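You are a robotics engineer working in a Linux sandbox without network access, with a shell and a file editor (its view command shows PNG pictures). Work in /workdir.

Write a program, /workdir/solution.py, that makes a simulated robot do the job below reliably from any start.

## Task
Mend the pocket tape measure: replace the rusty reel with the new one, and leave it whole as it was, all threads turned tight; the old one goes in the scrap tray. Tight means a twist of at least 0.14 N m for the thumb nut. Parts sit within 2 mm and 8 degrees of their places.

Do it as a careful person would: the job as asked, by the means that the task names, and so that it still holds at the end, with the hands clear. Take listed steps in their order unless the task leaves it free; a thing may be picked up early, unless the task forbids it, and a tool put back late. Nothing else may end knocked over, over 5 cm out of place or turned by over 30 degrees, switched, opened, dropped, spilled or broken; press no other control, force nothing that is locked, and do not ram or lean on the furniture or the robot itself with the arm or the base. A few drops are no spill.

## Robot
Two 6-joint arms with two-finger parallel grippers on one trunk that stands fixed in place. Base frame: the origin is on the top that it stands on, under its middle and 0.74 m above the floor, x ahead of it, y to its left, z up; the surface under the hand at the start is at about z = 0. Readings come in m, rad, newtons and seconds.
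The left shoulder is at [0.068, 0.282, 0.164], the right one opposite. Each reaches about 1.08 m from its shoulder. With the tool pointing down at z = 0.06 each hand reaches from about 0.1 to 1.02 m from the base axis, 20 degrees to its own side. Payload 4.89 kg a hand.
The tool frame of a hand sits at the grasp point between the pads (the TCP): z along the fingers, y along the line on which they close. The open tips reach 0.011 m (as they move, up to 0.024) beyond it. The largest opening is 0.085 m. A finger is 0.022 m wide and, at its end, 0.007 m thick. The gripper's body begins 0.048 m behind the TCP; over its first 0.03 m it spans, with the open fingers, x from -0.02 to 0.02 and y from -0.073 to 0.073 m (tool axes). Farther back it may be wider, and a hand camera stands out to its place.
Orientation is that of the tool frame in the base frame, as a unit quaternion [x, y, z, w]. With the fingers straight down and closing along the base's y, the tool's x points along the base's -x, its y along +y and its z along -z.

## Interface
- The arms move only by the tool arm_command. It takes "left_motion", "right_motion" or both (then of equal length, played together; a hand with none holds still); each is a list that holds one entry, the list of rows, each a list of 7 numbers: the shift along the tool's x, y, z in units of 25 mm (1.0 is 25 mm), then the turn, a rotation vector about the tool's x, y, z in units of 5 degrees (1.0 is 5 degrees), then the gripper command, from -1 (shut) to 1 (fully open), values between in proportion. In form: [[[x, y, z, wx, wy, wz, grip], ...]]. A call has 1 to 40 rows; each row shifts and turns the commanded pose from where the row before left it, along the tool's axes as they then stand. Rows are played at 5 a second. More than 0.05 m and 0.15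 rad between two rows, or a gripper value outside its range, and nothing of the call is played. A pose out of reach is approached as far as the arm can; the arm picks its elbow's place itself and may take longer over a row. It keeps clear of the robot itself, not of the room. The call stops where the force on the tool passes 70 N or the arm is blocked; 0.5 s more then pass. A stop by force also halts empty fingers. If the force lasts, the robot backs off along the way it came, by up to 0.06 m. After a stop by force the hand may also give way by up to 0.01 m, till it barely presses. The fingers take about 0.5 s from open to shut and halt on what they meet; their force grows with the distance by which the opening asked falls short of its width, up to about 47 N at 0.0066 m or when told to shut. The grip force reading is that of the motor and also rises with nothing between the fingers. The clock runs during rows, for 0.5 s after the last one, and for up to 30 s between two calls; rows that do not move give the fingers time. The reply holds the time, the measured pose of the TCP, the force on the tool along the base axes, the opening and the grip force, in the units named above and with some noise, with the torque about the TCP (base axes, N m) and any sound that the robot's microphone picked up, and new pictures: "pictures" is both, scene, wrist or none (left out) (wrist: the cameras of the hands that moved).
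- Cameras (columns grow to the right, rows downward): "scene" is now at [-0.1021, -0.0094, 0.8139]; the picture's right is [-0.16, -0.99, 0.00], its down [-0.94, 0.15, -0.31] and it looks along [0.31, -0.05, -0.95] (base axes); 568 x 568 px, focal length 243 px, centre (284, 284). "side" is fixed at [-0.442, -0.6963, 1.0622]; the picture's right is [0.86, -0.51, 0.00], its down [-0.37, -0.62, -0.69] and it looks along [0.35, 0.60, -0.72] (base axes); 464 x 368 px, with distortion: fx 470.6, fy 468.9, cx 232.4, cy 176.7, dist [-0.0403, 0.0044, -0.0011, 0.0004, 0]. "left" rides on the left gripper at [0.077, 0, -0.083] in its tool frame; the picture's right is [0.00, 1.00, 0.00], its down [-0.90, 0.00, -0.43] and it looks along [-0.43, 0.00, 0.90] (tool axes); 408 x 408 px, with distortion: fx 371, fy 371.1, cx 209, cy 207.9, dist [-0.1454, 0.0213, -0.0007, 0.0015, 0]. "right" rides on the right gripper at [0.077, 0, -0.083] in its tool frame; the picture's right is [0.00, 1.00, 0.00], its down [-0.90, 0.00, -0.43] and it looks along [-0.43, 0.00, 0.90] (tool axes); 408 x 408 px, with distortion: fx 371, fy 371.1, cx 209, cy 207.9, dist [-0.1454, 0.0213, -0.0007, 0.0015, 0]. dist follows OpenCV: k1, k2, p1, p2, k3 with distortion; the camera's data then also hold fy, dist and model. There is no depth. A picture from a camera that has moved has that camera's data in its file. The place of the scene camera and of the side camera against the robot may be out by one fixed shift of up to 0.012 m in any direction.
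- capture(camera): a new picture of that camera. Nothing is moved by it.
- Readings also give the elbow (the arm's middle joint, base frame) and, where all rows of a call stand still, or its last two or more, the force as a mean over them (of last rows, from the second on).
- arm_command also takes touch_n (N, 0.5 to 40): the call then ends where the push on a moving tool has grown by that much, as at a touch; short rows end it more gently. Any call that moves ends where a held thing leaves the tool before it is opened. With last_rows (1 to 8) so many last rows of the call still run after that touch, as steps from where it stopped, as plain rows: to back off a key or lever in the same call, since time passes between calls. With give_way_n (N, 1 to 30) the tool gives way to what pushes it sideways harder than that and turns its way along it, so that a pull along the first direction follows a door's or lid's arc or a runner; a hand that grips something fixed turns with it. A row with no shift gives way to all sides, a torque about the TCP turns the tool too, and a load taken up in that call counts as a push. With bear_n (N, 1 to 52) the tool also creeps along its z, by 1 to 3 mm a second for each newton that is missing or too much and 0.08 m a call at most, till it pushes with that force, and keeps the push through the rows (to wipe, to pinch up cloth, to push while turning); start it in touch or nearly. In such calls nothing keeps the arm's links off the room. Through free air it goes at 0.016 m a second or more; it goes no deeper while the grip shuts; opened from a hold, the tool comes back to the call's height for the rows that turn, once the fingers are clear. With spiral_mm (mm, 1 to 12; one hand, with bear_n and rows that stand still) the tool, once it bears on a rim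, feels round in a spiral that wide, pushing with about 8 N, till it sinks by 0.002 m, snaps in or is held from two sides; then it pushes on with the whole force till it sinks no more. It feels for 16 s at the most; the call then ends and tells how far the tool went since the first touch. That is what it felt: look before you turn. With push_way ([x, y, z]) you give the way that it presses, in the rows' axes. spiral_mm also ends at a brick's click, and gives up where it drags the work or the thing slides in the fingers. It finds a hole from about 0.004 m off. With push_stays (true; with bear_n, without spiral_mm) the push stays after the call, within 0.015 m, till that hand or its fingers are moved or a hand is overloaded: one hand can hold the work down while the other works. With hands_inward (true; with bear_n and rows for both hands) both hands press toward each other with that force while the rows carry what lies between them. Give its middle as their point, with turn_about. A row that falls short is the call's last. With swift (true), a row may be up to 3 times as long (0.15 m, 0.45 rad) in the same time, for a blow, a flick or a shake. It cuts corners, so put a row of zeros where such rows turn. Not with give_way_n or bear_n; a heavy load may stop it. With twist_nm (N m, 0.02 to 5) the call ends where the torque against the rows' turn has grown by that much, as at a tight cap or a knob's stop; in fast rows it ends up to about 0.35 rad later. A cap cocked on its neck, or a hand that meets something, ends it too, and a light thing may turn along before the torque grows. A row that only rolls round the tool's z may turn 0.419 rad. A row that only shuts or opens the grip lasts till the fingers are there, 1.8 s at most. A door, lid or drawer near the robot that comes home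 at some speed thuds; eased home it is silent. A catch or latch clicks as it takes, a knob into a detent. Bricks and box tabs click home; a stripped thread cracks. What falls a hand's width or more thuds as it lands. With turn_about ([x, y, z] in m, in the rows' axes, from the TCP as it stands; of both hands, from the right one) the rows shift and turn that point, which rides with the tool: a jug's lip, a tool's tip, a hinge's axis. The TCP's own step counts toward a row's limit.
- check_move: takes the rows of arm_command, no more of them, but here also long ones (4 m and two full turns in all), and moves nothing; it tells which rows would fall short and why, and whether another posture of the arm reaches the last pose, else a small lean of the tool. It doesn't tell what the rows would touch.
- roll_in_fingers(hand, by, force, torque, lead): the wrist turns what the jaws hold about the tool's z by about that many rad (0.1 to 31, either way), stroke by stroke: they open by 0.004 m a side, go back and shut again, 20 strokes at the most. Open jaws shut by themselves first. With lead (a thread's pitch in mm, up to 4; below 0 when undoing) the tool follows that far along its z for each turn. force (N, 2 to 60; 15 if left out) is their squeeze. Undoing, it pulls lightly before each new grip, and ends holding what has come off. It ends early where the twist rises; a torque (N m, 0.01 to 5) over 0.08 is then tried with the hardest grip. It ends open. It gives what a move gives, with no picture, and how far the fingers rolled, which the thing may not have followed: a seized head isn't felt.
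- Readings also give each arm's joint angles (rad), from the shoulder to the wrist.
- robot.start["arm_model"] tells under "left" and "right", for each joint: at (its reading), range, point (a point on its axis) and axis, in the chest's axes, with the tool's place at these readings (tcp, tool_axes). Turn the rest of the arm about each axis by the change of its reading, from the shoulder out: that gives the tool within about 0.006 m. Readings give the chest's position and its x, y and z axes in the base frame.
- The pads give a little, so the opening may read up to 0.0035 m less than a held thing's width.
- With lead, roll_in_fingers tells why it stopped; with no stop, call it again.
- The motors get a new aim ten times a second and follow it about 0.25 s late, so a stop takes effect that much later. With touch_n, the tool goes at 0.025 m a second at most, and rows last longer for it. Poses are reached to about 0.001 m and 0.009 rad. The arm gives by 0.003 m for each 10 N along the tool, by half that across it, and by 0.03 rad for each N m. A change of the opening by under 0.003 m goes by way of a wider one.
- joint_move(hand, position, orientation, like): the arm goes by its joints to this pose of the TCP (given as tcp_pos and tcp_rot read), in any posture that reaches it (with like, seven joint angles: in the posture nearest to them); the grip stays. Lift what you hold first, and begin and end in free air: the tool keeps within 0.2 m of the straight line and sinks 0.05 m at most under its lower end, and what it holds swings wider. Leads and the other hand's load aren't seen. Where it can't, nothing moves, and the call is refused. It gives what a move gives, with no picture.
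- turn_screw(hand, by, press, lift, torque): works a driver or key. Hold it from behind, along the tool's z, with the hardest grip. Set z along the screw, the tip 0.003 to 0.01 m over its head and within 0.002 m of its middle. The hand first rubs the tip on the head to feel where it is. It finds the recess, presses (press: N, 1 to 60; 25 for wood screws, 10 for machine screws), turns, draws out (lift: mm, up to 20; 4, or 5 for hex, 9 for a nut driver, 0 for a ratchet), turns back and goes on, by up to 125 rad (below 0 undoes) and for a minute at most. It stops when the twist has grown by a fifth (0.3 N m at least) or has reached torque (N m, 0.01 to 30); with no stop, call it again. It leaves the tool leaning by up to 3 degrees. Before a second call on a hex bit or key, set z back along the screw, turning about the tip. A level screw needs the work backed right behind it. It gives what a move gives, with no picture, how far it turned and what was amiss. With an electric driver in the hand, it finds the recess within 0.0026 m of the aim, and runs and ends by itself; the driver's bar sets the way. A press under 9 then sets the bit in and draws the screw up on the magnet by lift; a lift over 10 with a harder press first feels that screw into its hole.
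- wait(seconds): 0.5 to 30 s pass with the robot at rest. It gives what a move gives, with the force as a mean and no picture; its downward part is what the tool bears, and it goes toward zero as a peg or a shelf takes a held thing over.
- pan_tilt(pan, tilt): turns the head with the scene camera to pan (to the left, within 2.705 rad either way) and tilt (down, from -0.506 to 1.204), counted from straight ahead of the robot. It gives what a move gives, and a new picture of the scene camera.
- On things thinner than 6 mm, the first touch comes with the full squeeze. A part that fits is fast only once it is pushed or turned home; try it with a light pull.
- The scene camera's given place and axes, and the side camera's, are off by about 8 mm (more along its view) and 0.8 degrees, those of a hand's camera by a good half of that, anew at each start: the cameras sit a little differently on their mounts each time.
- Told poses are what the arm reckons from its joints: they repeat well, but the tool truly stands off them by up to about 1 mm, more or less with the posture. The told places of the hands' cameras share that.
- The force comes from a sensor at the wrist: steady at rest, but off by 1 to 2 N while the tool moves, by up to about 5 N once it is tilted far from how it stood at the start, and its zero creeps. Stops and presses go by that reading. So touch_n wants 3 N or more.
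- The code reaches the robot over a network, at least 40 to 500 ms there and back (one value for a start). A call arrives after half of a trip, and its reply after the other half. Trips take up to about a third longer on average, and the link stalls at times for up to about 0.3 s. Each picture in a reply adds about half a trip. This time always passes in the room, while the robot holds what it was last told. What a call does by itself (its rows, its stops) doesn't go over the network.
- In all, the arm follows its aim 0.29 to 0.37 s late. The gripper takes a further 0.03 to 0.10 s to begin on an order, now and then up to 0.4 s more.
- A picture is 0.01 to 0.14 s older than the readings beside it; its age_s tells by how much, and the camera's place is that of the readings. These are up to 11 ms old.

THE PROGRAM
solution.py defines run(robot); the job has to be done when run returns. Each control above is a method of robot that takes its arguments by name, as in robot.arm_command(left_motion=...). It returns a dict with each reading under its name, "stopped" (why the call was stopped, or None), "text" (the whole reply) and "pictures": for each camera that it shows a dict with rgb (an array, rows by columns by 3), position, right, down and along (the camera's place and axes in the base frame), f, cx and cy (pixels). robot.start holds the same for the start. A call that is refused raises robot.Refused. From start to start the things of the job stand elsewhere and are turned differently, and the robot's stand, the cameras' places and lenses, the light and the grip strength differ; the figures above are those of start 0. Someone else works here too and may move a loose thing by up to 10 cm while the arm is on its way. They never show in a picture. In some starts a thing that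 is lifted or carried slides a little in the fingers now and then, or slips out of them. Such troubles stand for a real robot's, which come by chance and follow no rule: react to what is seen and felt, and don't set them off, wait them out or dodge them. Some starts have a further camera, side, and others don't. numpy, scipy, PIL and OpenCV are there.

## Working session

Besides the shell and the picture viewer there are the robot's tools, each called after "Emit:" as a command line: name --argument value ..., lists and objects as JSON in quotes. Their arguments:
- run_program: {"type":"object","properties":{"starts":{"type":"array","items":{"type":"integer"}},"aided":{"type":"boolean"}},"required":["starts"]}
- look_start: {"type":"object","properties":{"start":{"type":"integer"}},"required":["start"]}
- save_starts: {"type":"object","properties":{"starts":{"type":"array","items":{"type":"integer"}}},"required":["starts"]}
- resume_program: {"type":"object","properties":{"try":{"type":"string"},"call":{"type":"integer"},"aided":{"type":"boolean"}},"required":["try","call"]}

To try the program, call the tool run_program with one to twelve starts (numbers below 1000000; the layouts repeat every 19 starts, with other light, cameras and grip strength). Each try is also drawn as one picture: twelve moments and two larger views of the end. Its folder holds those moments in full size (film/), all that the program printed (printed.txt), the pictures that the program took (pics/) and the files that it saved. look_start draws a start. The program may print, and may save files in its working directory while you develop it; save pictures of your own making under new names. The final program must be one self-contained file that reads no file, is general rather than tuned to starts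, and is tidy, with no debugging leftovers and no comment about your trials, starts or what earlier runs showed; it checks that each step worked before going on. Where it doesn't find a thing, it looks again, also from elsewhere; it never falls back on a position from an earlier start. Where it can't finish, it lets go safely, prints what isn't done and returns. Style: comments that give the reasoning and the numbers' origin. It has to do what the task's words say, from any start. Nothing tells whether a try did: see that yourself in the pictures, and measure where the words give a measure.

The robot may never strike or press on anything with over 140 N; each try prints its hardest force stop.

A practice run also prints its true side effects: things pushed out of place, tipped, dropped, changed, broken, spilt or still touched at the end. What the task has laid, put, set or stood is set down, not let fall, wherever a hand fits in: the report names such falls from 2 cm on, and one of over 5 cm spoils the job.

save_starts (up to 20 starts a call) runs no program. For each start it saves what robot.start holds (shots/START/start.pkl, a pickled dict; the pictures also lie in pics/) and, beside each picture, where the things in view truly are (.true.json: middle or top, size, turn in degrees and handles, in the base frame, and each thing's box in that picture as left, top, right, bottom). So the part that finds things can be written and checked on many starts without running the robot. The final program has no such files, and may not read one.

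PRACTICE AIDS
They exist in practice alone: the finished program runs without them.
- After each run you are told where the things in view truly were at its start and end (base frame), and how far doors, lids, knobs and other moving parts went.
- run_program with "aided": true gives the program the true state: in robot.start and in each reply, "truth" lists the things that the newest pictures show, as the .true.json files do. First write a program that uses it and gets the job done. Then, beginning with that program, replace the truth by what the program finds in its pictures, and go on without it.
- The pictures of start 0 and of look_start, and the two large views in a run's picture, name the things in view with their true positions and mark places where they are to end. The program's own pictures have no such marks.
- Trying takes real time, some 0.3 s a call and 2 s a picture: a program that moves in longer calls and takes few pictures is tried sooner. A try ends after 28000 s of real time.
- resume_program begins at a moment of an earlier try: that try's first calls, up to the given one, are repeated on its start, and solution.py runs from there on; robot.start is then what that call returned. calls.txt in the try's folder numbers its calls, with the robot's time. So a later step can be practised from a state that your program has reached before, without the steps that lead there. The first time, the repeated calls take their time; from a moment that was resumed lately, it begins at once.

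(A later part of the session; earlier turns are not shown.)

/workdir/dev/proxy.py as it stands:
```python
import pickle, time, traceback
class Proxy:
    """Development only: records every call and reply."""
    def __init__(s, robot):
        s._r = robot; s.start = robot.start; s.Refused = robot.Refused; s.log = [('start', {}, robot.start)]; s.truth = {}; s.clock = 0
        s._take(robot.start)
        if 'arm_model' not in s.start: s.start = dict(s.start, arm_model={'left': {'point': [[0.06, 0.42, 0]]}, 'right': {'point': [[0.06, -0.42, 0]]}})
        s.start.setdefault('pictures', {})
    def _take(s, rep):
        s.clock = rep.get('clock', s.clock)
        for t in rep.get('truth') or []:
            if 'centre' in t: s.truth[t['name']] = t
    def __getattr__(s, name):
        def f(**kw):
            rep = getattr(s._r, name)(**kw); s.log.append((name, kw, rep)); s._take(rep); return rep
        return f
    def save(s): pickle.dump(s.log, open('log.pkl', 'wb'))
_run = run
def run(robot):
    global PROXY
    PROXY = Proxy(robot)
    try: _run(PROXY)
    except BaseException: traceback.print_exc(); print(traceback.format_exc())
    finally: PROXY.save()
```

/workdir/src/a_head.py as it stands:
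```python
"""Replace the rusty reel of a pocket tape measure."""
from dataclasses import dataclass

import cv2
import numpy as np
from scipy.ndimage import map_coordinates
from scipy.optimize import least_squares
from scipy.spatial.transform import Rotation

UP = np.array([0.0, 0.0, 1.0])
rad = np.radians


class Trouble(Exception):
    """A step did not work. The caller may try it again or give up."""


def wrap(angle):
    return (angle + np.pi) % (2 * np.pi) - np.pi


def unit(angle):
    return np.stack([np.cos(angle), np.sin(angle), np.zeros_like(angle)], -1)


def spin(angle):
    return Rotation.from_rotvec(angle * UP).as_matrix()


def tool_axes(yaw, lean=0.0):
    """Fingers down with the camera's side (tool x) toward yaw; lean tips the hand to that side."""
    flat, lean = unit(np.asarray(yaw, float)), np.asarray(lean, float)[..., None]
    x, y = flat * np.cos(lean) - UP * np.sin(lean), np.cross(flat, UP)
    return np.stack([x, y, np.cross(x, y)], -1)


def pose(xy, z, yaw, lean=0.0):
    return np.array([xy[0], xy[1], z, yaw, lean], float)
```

```bash
cd /workdir; sed -n 285,425p src/d_job.py
```

```text
    def note_held(self, place):
        yaw = self.hand.unwrapped_yaw(self.hand.axes)
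        self.held_at = np.r_[spin(-yaw) @ (place[:3] - self.hand.position), wrap(place[YAW] - yaw)]

    def take(self, part, state):
        """Close the fingers on a part, and see how it sits in them while its height is still known."""
        hand, grip = self.hand, part.grip
        hand.opening = grip.opening
        hand.travel(pose(state, max(state[2] + 0.02, HOVER_Z), *state[3:]))
        stopped = hand.run(hand.line(state, 0.004) + hand.still(), touch_n=5)
        if stopped or np.linalg.norm(hand.position - state[:3]) > 0.002:
            part.blocked.append(state[3])
            raise Trouble(f"the fingers did not get down to the {part.name}")
        hand.fingers(0)
        if abs(hand.width - grip.width) > 0.004:
            raise Trouble(f"the grip on the {part.name} failed")
        place, agree = fit([View(hand)], part.look, part.place, (X, Y, YAW), (12, 6, 3, 2))
        self.held, hand.load, part.blocked = part, grip.radius, []
        self.note_held(place if agree > 0.3 else part.place)

    def lift(self, foot=CARRY):
        """Straight up and slowly, as the part may have to slide off the post."""
        self.hand.rise(foot - self.held_at[Z], 0.006)
        if not self.hand.holding:
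            raise Trouble(f"the {self.held.name} slipped out")

    def state_for(self, goal, put):
        """The state near put that brings the held part, as it sits in the fingers, to goal."""
        yaw = put[3] if len(goal) == 3 else put[3] + wrap(goal[YAW] - self.held_at[YAW] - put[3])
        return np.r_[goal[:3] - spin(yaw) @ self.held_at[:3], yaw, put[4]]

    def carry(self, state):
        self.hand.travel(state, state[2])

    def view_past_load(self, state):
        """Look at the goal from behind it, and check that the load still sits as it was taken."""
        part = self.held
        self.carry(stand_back(state))
        view, expected = View(self.hand), self.held_place()
        place, agree = fit([view], part.look, expected, (X, Y, YAW), (10, 6, 3, 2))
        firm = agree > 0.25 and distance(place, expected) < 0.001
        if firm:
            self.note_held(place)
        outline = np.c_[SHELL, np.zeros(len(SHELL))] if part is self.cover else circle(part.grip.width / 2 + 0.002)[0]
        if part.grip is REEL_GRIP:
            outline = np.r_[outline, [[0.039, -0.02, 0], [0.039, -0.031, 0]]]
        view.hide(to_base(at_heights(1.04 * outline, -0.002, part.look.top + 0.001), place))
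        return view, firm

    def let_go(self):
        hand, part = self.hand, self.held
        hand.unload()
        part.place = self.held_place()
        hand.fingers(part.grip.opening)
        self.held, hand.load = None, 0.0
        hand.rise(HOVER_Z)

    def set_down(self, state, above=CARRY):
        """Lower the load until it rests, so that it does not fall; a part that slid rests sooner."""
        hand = self.hand
        self.carry(state + [0, 0, above, 0, 0])
        touched = hand.feel_down(state[2] + 0.006, state[2] - 0.005)
        if not hand.holding:
            raise Trouble(f"the {self.held.name} slipped out")
        if not touched or hand.position[2] > state[2] + 0.009:
            raise Trouble(f"the {self.held.name} did not come to rest where it should")
        self.let_go()

    def lay_aside(self, near, hands=None):
        """Put the load on a free spot, after a look that it is still free."""
        hand, part = self.hand, self.held
        for _ in range(4):
            spot = self.free_spot(part, near, hands or [hand])
            puts, room = self.grip_states(hand, part.grip, spot, ANY_TURN, hand.state[4])
            room = np.minimum(room, hand.clearance([stand_back(state) for state in puts]))
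            state = self.state_for(spot, puts[(np.minimum(room, 0.01) - 0.001 * abs(puts[:, 3] - hand.state[3])).argmax()])
            view, _ = self.view_past_load(state)
            if share([view], "bare", disc(spot, 0, part.grip.radius + 0.005)) > 0.85:
                part.apart = True
                return self.set_down(state)
            self.bare[np.linalg.norm(self.table - spot, axis=-1) < 0.03] = 0
        raise Trouble(f"no free spot for the {part.name}")

    def move_aside(self, part, near, hands=None, refresh=None):
        """Move a part to a free spot with whichever hand can take it, leaning if it must."""
        for lean in rad([0, 15, -15, 28, -28]):
            for hand in (self.hand, self.hand.other):
                if self.way(hand, part, self.free_spot(part, near, hands or [hand]), lean):
                    if hand is not self.hand:
                        self.use(hand)
                        (refresh or self.locate)(part)
                    way = self.way(self.hand, part, self.free_spot(part, near, hands or [self.hand]), lean)
                    if way:
                        self.take(part, way[0])
                        self.lift()
                        return self.lay_aside(near, hands)
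        raise Trouble(f"neither hand can take the {part.name}")

    def fetch(self, part, goal):
        """Take a loose part so that it can be put at goal, handing it on by the table if need be."""
        for _ in range(4):
            self.locate(part)
            way = self.way(self.hand, part, goal)
            if way:
                self.take(part, way[0])
                self.lift()
                return way[1]
            if self.way(self.hand.other, part, goal):
                self.use(self.hand.other)
            else:
                self.move_aside(part, self.case.place, self.hands)
        raise Trouble(f"the {part.name} cannot be brought where it belongs")


# --------------------------------------------------------------------------------------
# The job. The case is light and loose, so the hand that turns the nut also presses it on the
# table, whose friction then holds about 0.007 N m for each newton.
# --------------------------------------------------------------------------------------

RUN_PRESS = 10              # holds against the free thread (0.03 N m); the nut slides in the pads from 13 N
LOOSEN_PRESS = 45           # holds against a nut that was turned on by hand
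HARD_PRESS = 57             # leaves about 0.2 N m for the nut, and is well short of the 70 N stop
THREAD_TURNS, LOOSE_NUT = 6.1, 0.031    # it is off after that many turns, and then rests at this height
TIGHT = 0.14 + 0.015        # what the task asks, and the noise of the torque reading


class Job(Bench):
    def __init__(self, robot):
        super().__init__(robot)
        self.home = None            # where the tape measure lay
        self.nut_top = None         # TCP height at which shut fingers touched the seated nut
        self.turns_out = 0.0
        self.rub = None             # torque of the fingertips on the cover under the hard press
        self.twist = 0.0            # what the nut took at last
        self.nut_on = True
        self.scrapped = self.renewed = self.jammed = self.shut = self.shifted = self.finished = False

    def begin(self):
        for hand in self.hands:
            hand.rise(TRAVEL_Z + 0.02, 0.045)
```

```bash
cd /workdir; cat src/c_vision.py; cat dev/trace.py; cat build.sh
```

```text
# --------------------------------------------------------------------------------------
# Seeing. A place is (x, y, z of the foot, yaw, tilt about x, tilt about y). A part's frame
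# has its origin on the post's axis and x along the tape's tail. Sizes are measured in
# rectified pictures of the hand cameras.
# --------------------------------------------------------------------------------------

X, Y, Z, YAW, TILT_X, TILT_Y = range(6)

POST_TOP, CASE_FLOOR, CASE_RIM, CASE_LIP = 0.034, 0.003, 0.011, 0.0133
COVER_HEIGHT, REEL_HEIGHT, NUT_HEIGHT = 0.014, 0.018, 0.011
NUT_SEAT = CASE_RIM + COVER_HEIGHT
TRAY_FLOOR, TRAY_RIM = 0.004, 0.026
# Case and cover: a round of 20 degree facets that runs out into a square corner.
SHELL = np.r_[0.0287 * unit(rad(np.arange(30.0, 271, 20)))[:, :2], [[0.0307, -0.0287], [0.0307, 0.0035]]]
TAIL = np.array([[0.016, -0.0234], [0.034, -0.0234], [0.034, -0.0218], [0.016, -0.0218]])


def circle(radius, count=48):
    normals = unit(np.linspace(0, 2 * np.pi, count, endpoint=False))
    return radius * normals, normals


def polygon(corners, spacing=0.003):
    """Points along a counter-clockwise outline, away from its corners, with outward normals."""
    corners = np.c_[corners, np.zeros(len(corners))]
    points, normals = [], []
    for a, b in zip(corners, np.roll(corners, -1, 0)):
        length = np.linalg.norm(b - a)
        for t in np.linspace(0, 1, int(length / spacing) + 2)[1:-1]:
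            points.append(a + t * (b - a))
            normals.append(np.cross(b - a, UP) / length)
    return np.array(points), np.array(normals)


def inside(outline, wall):
    points, normals = outline
    return points - wall * normals, -normals


def at_heights(points, *heights):
    return np.concatenate([points + z * UP for z in heights])


def corner_of(outline):
    return outline[0][np.linalg.norm(outline[0], axis=1) > 0.032]


@dataclass
class Look:
    """How a part shows from above."""
    top: float      # the height over its foot at which the rings are laid
    rings: list     # (colour, inner radius, outer radius, wanted there or not): these find it
    marks: tuple    # (colour, points) that lie off its round body: these tell its yaw
    edges: list     # (outline, low z, high z, shade that falls across it): these measure it


def cover_look(foot):
    top = foot + COVER_HEIGHT
    return Look(top, [("label", 0.0145, 0.021, True), ("dark", 0.0245, 0.0275, True)],
                ("black", at_heights(corner_of(inside(polygon(SHELL), 0.002)), top)),
                [(circle(0.0232, 72), top, top, "bright"), (polygon(SHELL), top - 0.0039, top, "cool")])


TAIL_MARKS = at_heights(polygon(TAIL, 0.002)[0], 0.006, 0.01, 0.015)
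CASE_MARKS = ("yellow", at_heights(corner_of(inside(polygon(SHELL), 0.0015)), 0.008, CASE_RIM))
CASE_EDGE = (polygon(SHELL), 0.0018, 0.0113, "orange")
REEL_TOP = CASE_FLOOR + REEL_HEIGHT
HUB = circle(0.0143)
NEW_RINGS = [("yellow", 0.016, 0.021, True), ("pale", 0.006, 0.009, True), ("pale", 0.009, 0.0125, True)]
RUSTY_RINGS = [("rust", 0.016, 0.021, True), ("grey", 0.006, 0.012, True)]

COVER, CLOSED_CASE = cover_look(0), cover_look(CASE_RIM)
NEW_REEL = Look(REEL_HEIGHT, NEW_RINGS, ("yellow", TAIL_MARKS),
                [(HUB, REEL_HEIGHT, REEL_HEIGHT, "blue"), (circle(0.0225), 0.0024, 0.0167, "orange"),
                 (polygon(TAIL, 0.001), 0.0034, 0.0163, "orange")])
RUSTY_REEL = Look(REEL_HEIGHT, RUSTY_RINGS, ("rust", TAIL_MARKS),
                  [(inside(HUB, 0), REEL_HEIGHT, REEL_HEIGHT, "reddish")])
EMPTY_CASE = Look(0.008, [("yellow", 0.0245, 0.0285, True), ("black", 0.008, 0.018, True)], CASE_MARKS,
                  [(inside(polygon(SHELL), 0.003), CASE_FLOOR, CASE_LIP, "orange"), CASE_EDGE])
RUSTY_IN_CASE = Look(REEL_TOP, RUSTY_RINGS, CASE_MARKS, [(inside(HUB, 0), REEL_TOP, REEL_TOP, "reddish"), CASE_EDGE])
NEW_IN_CASE = Look(REEL_TOP, NEW_RINGS, CASE_MARKS, [(HUB, REEL_TOP, REEL_TOP, "blue"), CASE_EDGE])
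NUT = Look(NUT_HEIGHT, [("grey", 0.004, 0.009, True), ("bare", 0.019, 0.025, True)], None,
           [(circle(0.0096), NUT_HEIGHT, NUT_HEIGHT, "steel dull"),
            (inside(circle(0.003, 20), 0), NUT_HEIGHT, NUT_HEIGHT, "steel")])
SCRAP_TRAY = Look(0.015, [("red", 0.03, 0.06, True), ("red", 0.06, 0.075, True), ("red", 0.095, 0.11, False)],
                  None, [])


def ramp(value, none, full):
    return np.clip((value - none) / (full - none), 0, 1)


def table_colour(rgb):
    """The commonest colour near that of the wood; dividing by it cancels light and colour cast."""
    pixels = rgb[::4, ::4].reshape(-1, 3)
    hues, hue = np.log(pixels[:, :2] / pixels[:, 1:]), np.array([0.21, 0.37])
    colour = np.array([135.0, 110.0, 76.0])
    for reach in (0.15, 0.1, 0.07, 0.07):
        near = np.linalg.norm(hues - hue, axis=1) < reach
        if near.mean() > 0.03:
            hue, colour = np.median(hues[near], 0), np.median(pixels[near], 0)
    return colour


class View:
    """One picture of a hand's camera."""

    def __init__(self, hand, picture=None):
        self.hand = hand
        self.picture = picture or hand.robot.capture(camera=hand.name)["pictures"][hand.name]
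        self.tcp, self.tool = hand.position, hand.axes
        rgb = cv2.GaussianBlur(self.picture["rgb"].astype(np.float32), (0, 0), 0.8) + 4
        wood = table_colour(rgb)
        r, g, b = np.moveaxis(rgb / wood.astype(np.float32), -1, 0)
        # Against the wood at 0: yellow and orange 0.45 to 0.8, anything colourless -0.3 to -0.5.
        yellowness = 1 - b / g
        # Against the wood at 0: orange 0.13, rust 0.25, the red tray 0.6.
        redness = 1 - g / r
        yellow = ramp(yellowness, 0.25, 0.45) * ramp(redness, 0.45, 0.35)
        glare = ramp(r, 1.1, 1.35) * ramp(yellowness, -0.2, 0) * ramp(redness, 0.45, 0.35)
        self.maps = {
            "yellow": yellow,
            "label": np.maximum(yellow, glare),
            "rust": ramp(redness, 0.12, 0.2) * ramp(redness, 0.5, 0.4) * ramp(yellowness, 0.4, 0.3),
            "red": ramp(redness, 0.35, 0.48),
            "grey": ramp(yellowness, -0.08, -0.22) * ramp(redness, 0.15, 0.05),
            "dark": ramp(r, 0.85, 0.45),
            "black": ramp(r, 0.85, 0.55) * ramp(yellowness, 0.1, -0.15),
            "pale": ramp(r, 0.8, 1.1) * ramp(yellowness, 0.1, -0.15),
            "bare": ramp(abs(yellowness - 0.04), 0.26, 0.18) * ramp(abs(redness - 0.02), 0.16, 0.11),
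            # Edges are measured in plain sums of channels, which blur does not shift.
            "orange": r - b, "blue": b / 2, "reddish": 3 * (r - g), "cool": b - r * wood[0] / wood[2],
            "steel": 2 * b - r, "bright": r, "dull": -r,
            "seen": np.ones_like(r)}
        width = hand.width
        for side in (-1, 1):
            self.hide(self.tcp + np.array([[x, side * y, z] for x in (-0.0125, 0.0125) for y, z in (
                (width / 2 - 0.001, tip_reach(width) + 0.001), (width / 2 + 0.01, tip_reach(width) + 0.001),
                (width / 2 - 0.001, -0.02), (width / 2 + 0.03, -0.02))]) @ self.tool.T)

    def frame(self, fix=None):
        """The camera's place and axes, corrected by a shift and a turn in its own axes."""
        fix = self.hand.camera_fix if fix is None else fix
        told = np.array([self.picture[axis] for axis in ("right", "down", "along")]).T
        return self.picture["position"] + told @ fix[:3], told @ Rotation.from_rotvec(fix[3:]).as_matrix()

    def project(self, points, fix=None):
        origin, axes = self.frame(fix)
        x, y, depth = np.moveaxis((points - origin) @ axes, -1, 0)
        depth = np.maximum(depth, 1e-4)
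        x, y = x / depth, y / depth
        k1, k2, p1, p2, k3 = self.picture.get("dist", np.zeros(5))
        r2 = np.minimum(x * x + y * y, 1)       # the lens model only holds inside the picture
        radial = 1 + r2 * (k1 + r2 * (k2 + r2 * k3))
        xy, xx, yy = np.clip([x * y, x * x, y * y], -1, 1)
        x, y = x * radial + 2 * p1 * xy + p2 * (r2 + 2 * xx), y * radial + 2 * p2 * xy + p1 * (r2 + 2 * yy)
        f = self.picture["f"]
        return np.stack([f * x + self.picture["cx"], self.picture.get("fy", f) * y + self.picture["cy"]], -1)

    def hide(self, points):
        """Take what a solid with these corners covers as not seen."""
        hull = cv2.convexHull(np.clip(self.project(points), -5000, 5000).astype(np.int32))
        cv2.fillConvexPoly(self.maps["seen"], hull, 0)

    def read(self, name, pixels):
        return map_coordinates(self.maps[name], [pixels[..., 1], pixels[..., 0]], order=1)

    def sample(self, name, points):
        pixels = self.project(points)
        return self.read(name, pixels) * self.read("seen", pixels)


def to_base(points, place):
    return points @ (Rotation.from_rotvec([place[TILT_X], place[TILT_Y], 0]).as_matrix() @ spin(place[YAW])).T + place[:3]


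def ground(centre, half, cell, z=0.0):
    steps = np.arange(-half, half + cell / 2, cell)
    x, y = np.meshgrid(centre[0] + steps, centre[1] + steps, indexing="ij")
    return np.stack([x, y, np.full_like(x, z)], -1)


def ring_kernel(inner, outer, cell):
    radius = np.linalg.norm(ground((0, 0), cell * np.ceil(outer / cell), cell), axis=-1)
    kernel = ((radius >= inner) & (radius <= outer)).astype(np.float32)
    return kernel / kernel.sum()


def detect(views, look, foot, centre, half, taken=()):
    """The likeliest place of a part within half of centre, and its score (0 to 1).

    Only what truly lies at that height falls on the same spot in all views.
    """
    cell, rim = max(0.001, half / 300), max(ring[2] for ring in look.rings)
    grid = ground(centre, half + rim, cell, foot + look.top)
    total, shown, table = 0, 0, 0
    for view in views:
        pixels = view.project(grid)
        score = seen = view.read("seen", pixels)
        for colour, inner, outer, wanted in look.rings:
            share = cv2.filter2D(view.read(colour, pixels) * seen, -1, ring_kernel(inner, outer, cell))
            score = score * (share if wanted else 1 - share)
        total, shown = total + score, shown + seen
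        table = np.maximum(table, view.read("bare", pixels) * seen)
    score = total / np.maximum(shown, 1) * (abs(grid[..., :2] - centre[:2]).max(-1) <= half)
    if half > 0.2:      # a wide search also sees the floor, where no wood of the table is near
        score *= ramp(cv2.filter2D(table, -1, ring_kernel(0.05, 0.12, cell)), 0.1, 0.3)
    for other in taken:
        score[np.linalg.norm(grid[..., :2] - other[:2], axis=-1) < 0.03] = 0
    best = grid.reshape(-1, 3)[score.argmax()]
    peak = (score >= 0.9 * score.max()) & (np.linalg.norm(grid - best, axis=-1) < 0.02)
    return np.r_[grid[peak].mean(0)[:2], foot, 0, 0, 0], float(score.max())


def find_yaw(views, look, place):
    yaws = rad(np.arange(0.0, 360, 2))
    colour, marks = look.marks
    points = np.array([marks @ spin(yaw).T for yaw in yaws]) + place[:3]
    score = sum(view.sample(colour, points).mean(1) for view in views)
    peak = (score >= 0.85 * score.max()) & (abs(wrap(yaws - yaws[score.argmax()])) < 0.3)
    return np.angle(np.exp(1j * yaws[peak]).sum())


def match_edges(view, look, place, fix, reach):
    """For the points of a part's silhouettes: where the picture has an edge within reach (pixels)."""
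    eye = view.frame(fix)[0]
    offsets = np.arange(-reach - 0.5, reach + 0.6, 0.25)
    matches = []
    for (points, normals), low, high, shades in look.edges:
        outward = normals @ spin(place[YAW]).T
        # A wall that faces the camera ends at its foot, one that faces away at its top.
        facing = ((eye - to_base(points, place)) * outward).sum(1) > 0
        points = points + np.where(facing, low, high)[:, None] * UP
        spots = to_base(points, place)
        pixels = view.project(spots, fix)
        tangent = view.project(spots + 0.001 * np.cross(UP, outward), fix) - pixels
        across = tangent[:, ::-1] * [-1, 1] / np.linalg.norm(tangent, axis=1)[:, None]
        across *= np.sign(((view.project(spots + 0.001 * outward, fix) - pixels) * across).sum(1))[:, None]
        line = pixels[:, None] + offsets[:, None] * across[:, None]
        fall = np.max([view.read(shade, line - 0.5 * across[:, None]) - view.read(shade, line + 0.5 * across[:, None])
                       for shade in shades.split()], 0)
        best = fall.argmax(1)
        near = np.maximum(fall - 0.75 * fall.max(1)[:, None], 1e-9) * (abs(offsets - offsets[best, None]) < 1.5)
        found = pixels + across * ((near @ offsets) / near.sum(1))[:, None]
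        weight = ramp(fall.max(1), 0.02, 0.1) * (abs(offsets[best]) <= reach)
        seen = view.read("seen", line).min(1) > 0.99
        matches.append([values[seen] for values in (points, found, across, weight)])
    return [np.concatenate(values) for values in zip(*matches)]


def fit(views, look, place, free, reaches=(6, 3, 2), with_camera=False):
    """Move the part's edges onto those in the views. Returns its place and the share that agree.

    with_camera also finds the camera's place on its mount, and keeps it.
    """
    free = list(free) + (list(range(6, 12)) if with_camera else [])
    values = np.r_[place, views[0].hand.camera_fix]
    # Lengths in m and angles in rad that would be no surprise; they only hold what the edges leave open.
    usual = np.array([0.02, 0.02, 0.02, 0.5, 0.5, 0.5, 0.008, 0.008, 0.012, 0.01, 0.01, 0.01])[free]
    first = np.r_[place, np.zeros(6)][free]

    def misses(trial):
        values[free] = trial
        return np.concatenate([((view.project(to_base(points, values), values[6:]) - found) * across).sum(1)
                               for view, (points, found, across, _) in zip(views, matches)])

    for reach in reaches:
        matches = [match_edges(view, look, values, values[6:], reach) for view in views]
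        weights = np.concatenate([match[3] for match in matches])
        if weights.sum() < 10:
            return place, 0.0
        result = least_squares(lambda trial: np.r_[misses(trial) * weights, (trial - first) / usual],
                               values[free], loss="cauchy", f_scale=reach / 5, x_scale=usual)
        agree = float(((abs(misses(result.x)) < 0.9) * weights).mean())
    if with_camera:
        views[0].hand.camera_fix = values[6:].copy()
    return values[:6].copy(), agree


def measure(views, look, place, free=(X, Y, YAW)):
    """From a rough place to a fine one."""
    if look.marks is None:
        return fit(views, look, place, [axis for axis in free if axis != YAW])
    place = place.copy()
    for _ in range(2):
        place[YAW] = find_yaw(views, look, place)
        place, agree = fit(views, look, place, free)
    return place, agree


def calibrate(views, look, place):
    """Find how the camera sits on its mount from several views of one part at a known height."""
    hand = views[0].hand
    main_edge = Look(look.top, look.rings, look.marks, look.edges[:1])
    place = place.copy()
    place[YAW] = find_yaw(views, look, place) if look.marks else 0
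    place, _ = fit(views, main_edge, place, (X, Y), (20, 12, 8, 5, 3), with_camera=True)
    place, _ = measure(views, look, place)
    place, agree = fit(views, look, place, (X, Y, YAW), (3, 2), with_camera=True)
    hand.calibrated = agree > 0.45
    if not hand.calibrated:
        hand.camera_fix = np.zeros(6)


def share(views, colour, points):
    """How much of what is seen of these points has that colour."""
    return (sum(view.sample(colour, points).sum() for view in views)
            / (sum(view.sample("seen", points).sum() for view in views) + 1e-6))


def disc(place, inner, outer, z=0.0):
    points = ground(place, outer, 0.002, z).reshape(-1, 3)
    radius = np.linalg.norm(points[:, :2] - place[:2], axis=1)
    return points[(radius >= inner) & (radius <= outer)]


def floor_under(views, place):
    """The height of what a part lies on: the table or a tray, told by the colour around it."""
    around = disc(place, 0.026, 0.036)
    in_tray = share(views, "grey", around) + share(views, "red", around) > share(views, "bare", around)
    return TRAY_FLOOR if in_tray else 0.0


def nut_shows(view, place):
    """The side of the nut that faces the camera is black; without it the label shows there."""
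    points, normals = circle(0.0098)
    toward = view.frame()[0] - place[:3]
    facing = normals @ toward > 0.6 * np.linalg.norm(toward[:2])
    return share([view], "dark", at_heights(points[facing], NUT_SEAT + 0.007, NUT_SEAT + 0.009) + place[:3]) > 0.4


def leaflet_corners(leaflet):
    half_width, half_depth, height = LEAFLET + 0.005
    return to_base(np.array([[x, y, z] for x in (-half_width, half_width) for y, z in (
        (-half_depth, 0), (half_depth, 0), (half_depth, height))]), np.r_[leaflet[:2], 0, leaflet[2], 0, 0])


def find_leaflet(views):
    """The leaflet's foot is a straight step from wood to paper, with printed paper rising behind it."""
    half_width, half_depth, height = LEAFLET
    cell = 0.003
    grid = ground((0, 0), 0.55, cell)
    seen = sum(view.sample("seen", grid) for view in views)
    maps = [(sum(view.sample(name, grid) for view in views) / np.maximum(seen, 0.01)).astype(np.float32)
            for name in ("blue", "bare", "seen")]
    face = np.array([[x, (2 * t - 1) * half_depth, t * height]
                     for x in np.linspace(-0.2, 0.2, 21) for t in np.linspace(0.05, 0.6, 12)])
    middle, best = (len(grid) - 1) / 2, (0.15, None)
    for yaw in rad(np.arange(-180.0, 180, 2)):
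        # Rows of the turned maps run along the leaflet's x, columns along its y.
        turn = cv2.getRotationMatrix2D((middle, middle), -np.degrees(yaw), 1)
        blue, bare, known = (cv2.warpAffine(image, turn, image.shape) for image in maps)
        step = ramp(np.roll(blue, -1, 1) - np.roll(blue, 1, 1), 0.03, 0.2) * np.roll(bare, 3, 1)
        votes = (step - 0.4) * (np.roll(known, -1, 1) * np.roll(known, 1, 1) > 0.99)
        votes = cv2.blur(votes.astype(np.float32), (1, int(2 * half_width / cell)))
        row, column = np.unravel_index(votes.argmax(), votes.shape)
        centre = spin(yaw) @ [(row - middle) * cell, (column - middle) * cell + half_depth, 0]
        points = to_base(face, np.r_[centre, yaw, 0, 0])
        score = (votes.max() * ramp(share(views, "pale", points), 0.15, 0.4)
                 * ramp(share(views, "dark", points), 0.02, 0.08))
        if score > best[0]:
            best = (score, np.r_[centre[:2], yaw])
    return best[1]



# ---- development tracing
np.set_printoptions(precision=1, suppress=True, linewidth=220)
TRUE = {'tape measure': 'tape measure case', 'cover': 'tape measure cover'}
def _tp(name):
    t = PROXY.truth.get(TRUE.get(name, name))
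    if not t: return None
    y = rad(t['yaw']); off = {'reel': [.0078, -.0031], 'measure': [.0013, 0], 'cover': [.0013, 0]}.get(name.split()[-1], [0, 0])
    return np.r_[np.array(t['centre'][:2]) - spin(y)[:2, :2] @ off, t['foot_top_z'][0], y, rad(t['tilt'])]
def _fm(p): return '(%.1f %.1f %.1f y%.1f)' % (*(np.array(p[:3]) * 1000), np.degrees(wrap(p[3])))
def _err(name, p):
    t = _tp(name)
    return '' if t is None or p is None else ' err' + _fm(p[:4] - t[:4]) + (' tilt%.0f' % np.degrees(t[4]) if t[4] else '')
def _say(*a): print('[%d #%d]' % (PROXY.clock, len(PROXY.log) - 1), *a)
LOOKS = {id(v): k for k, v in list(globals().items()) if isinstance(v, Look)}
_fits = []
def _wrap(cls, name, after, before=None):
    f = getattr(cls, name)
    def g(self, *a, **k):
        if before: before(self, *a, **k)
        r = f(self, *a, **k)
        if after: after(self, r, *a, **k)
        return r
    setattr(cls, name, g)
_fit = fit
def fit(views, look, place, *a, **k):
    r = _fit(views, look, place, *a, **k); _fits.append((LOOKS.get(id(look)), r)); return r
def _ag(look): return next(('%.2f' % r[1] for n, r in _fits[::-1] if n == LOOKS[id(look)]), '-')
_wrap(Bench, 'close_look', lambda s, r, p, t: _say('see' if r else 'MISS', p.name, LOOKS[id(p.look)], _fm(p.place), _ag(p.look), _err(p.name, p.place)))
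_wrap(Bench, 'locate_tray', lambda s, r: _say('tray', _fm(s.tray.place), _err('scrap tray', s.tray.place)))
_wrap(Bench, 'calibrate', lambda s, r, *a: _say('calib', s.hand.name, s.hand.calibrated, s.hand.camera_fix * 1000, '%.2f' % _fits[-1][1][1] if _fits else ''))
_wrap(Bench, 'use', None, lambda s, h: h is not s.hand and _say('use', h.name))
_wrap(Job, 'begin', lambda s, r: _say('leaflet', s.hand.leaflet if s.hand.leaflet is None else _fm(np.insert(s.hand.leaflet, 2, 0)) + _err('pocket tape measure leaflet', np.insert(s.hand.leaflet, 2, 0)), [_err(p.name, p.place)[:16] if p.place is not None else None for p in (s.new, s.case, s.tray)]))
_wrap(Bench, 'take', lambda s, r, p, st: _say('take', p.name, 'w%.1f' % (s.hand.width * 1000), 'lean%.0f' % np.degrees(st[4]) if abs(st[4]) > .01 else '', _fm(s.held_at), '%.2f' % _fits[-1][1][1], _err(p.name, s.held_place())))
_wrap(Bench, 'view_past_load', lambda s, r, st: _say('held', r[1], _fm(s.held_at), '%.2f' % _fits[-1][1][1], 'fit', _err(s.held.name, _fits[-1][1][0])))
_wrap(Bench, 'let_go', None, lambda s: _say('let go', s.held.name, _fm(s.held_place()), 'F', s.hand.reading('wrist_force'), 'case', _ag(s.case.look), _err('tape measure', s.case.place)))
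_wrap(Job, 'touch_nut', lambda s, r: _say('nut top %.1f' % (r * 1000)))
_st = []
def _rel():
    T = PROXY.truth
    return '%d' % ((T['thumb nut']['yaw'] - T['tape measure case']['yaw'] + 180) % 360 - 180) if 'thumb nut' in T and 'tape measure case' in T else '?'
_wrap(Job, 'turn_nut', lambda s, r, a, p: a and _st.append('%d:%s' % (np.degrees(a), _rel())))
_wrap(Job, 'turn_hard', lambda s, r, a: _st.append('HARD %.2f@%.0fN:%s' % (r, s.hand.push, _rel())))
_say0 = _say
def _say(*a):
    if _st: print('   strokes', ' '.join(_st)); _st.clear()
    _say0(*a)
_wrap(Job, 'make_safe', None, lambda s: (s.held or s.hand.opening == 0 or s.hand.state[2] < .07) and _say('make safe', s.hand.position * 1000, s.hand.reading('wrist_force'), 'w%.1f' % (s.hand.width * 1000), s.hand.readings['stopped']))
_wrap(Job, 'lower_to_seat', lambda s, r, st, o: _say('seated after %d calls, gap %.1f' % (len(PROXY.log) - _n[0], (s.hand.position[2] - st[2]) * 1000)), lambda s, *a: _n.__setitem__(0, len(PROXY.log)))
_n = [0]

_print = print
def print(*a):
    _print(*a, file=open('trace.txt', 'a'))
    if str(a[0]).startswith(('Trouble', 'Not done', 'The tape', 'Traceback')): _print(*a)
_wrap(Job, 'withdraw', lambda s, r: _say('twist %.2f' % s.twist))
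#!/bin/bash
# ./build.sh [dev]: join the sources into solution.py
cd /workdir
cat src/a_head.py src/b_arm.py src/c_vision.py src/d_job.py > solution.py
[ "$1" = dev ] && cat dev/trace.py dev/proxy.py >> solution.py
python3 -c "import ast;ast.parse(open('solution.py').read());exec(open('solution.py').read())"
```

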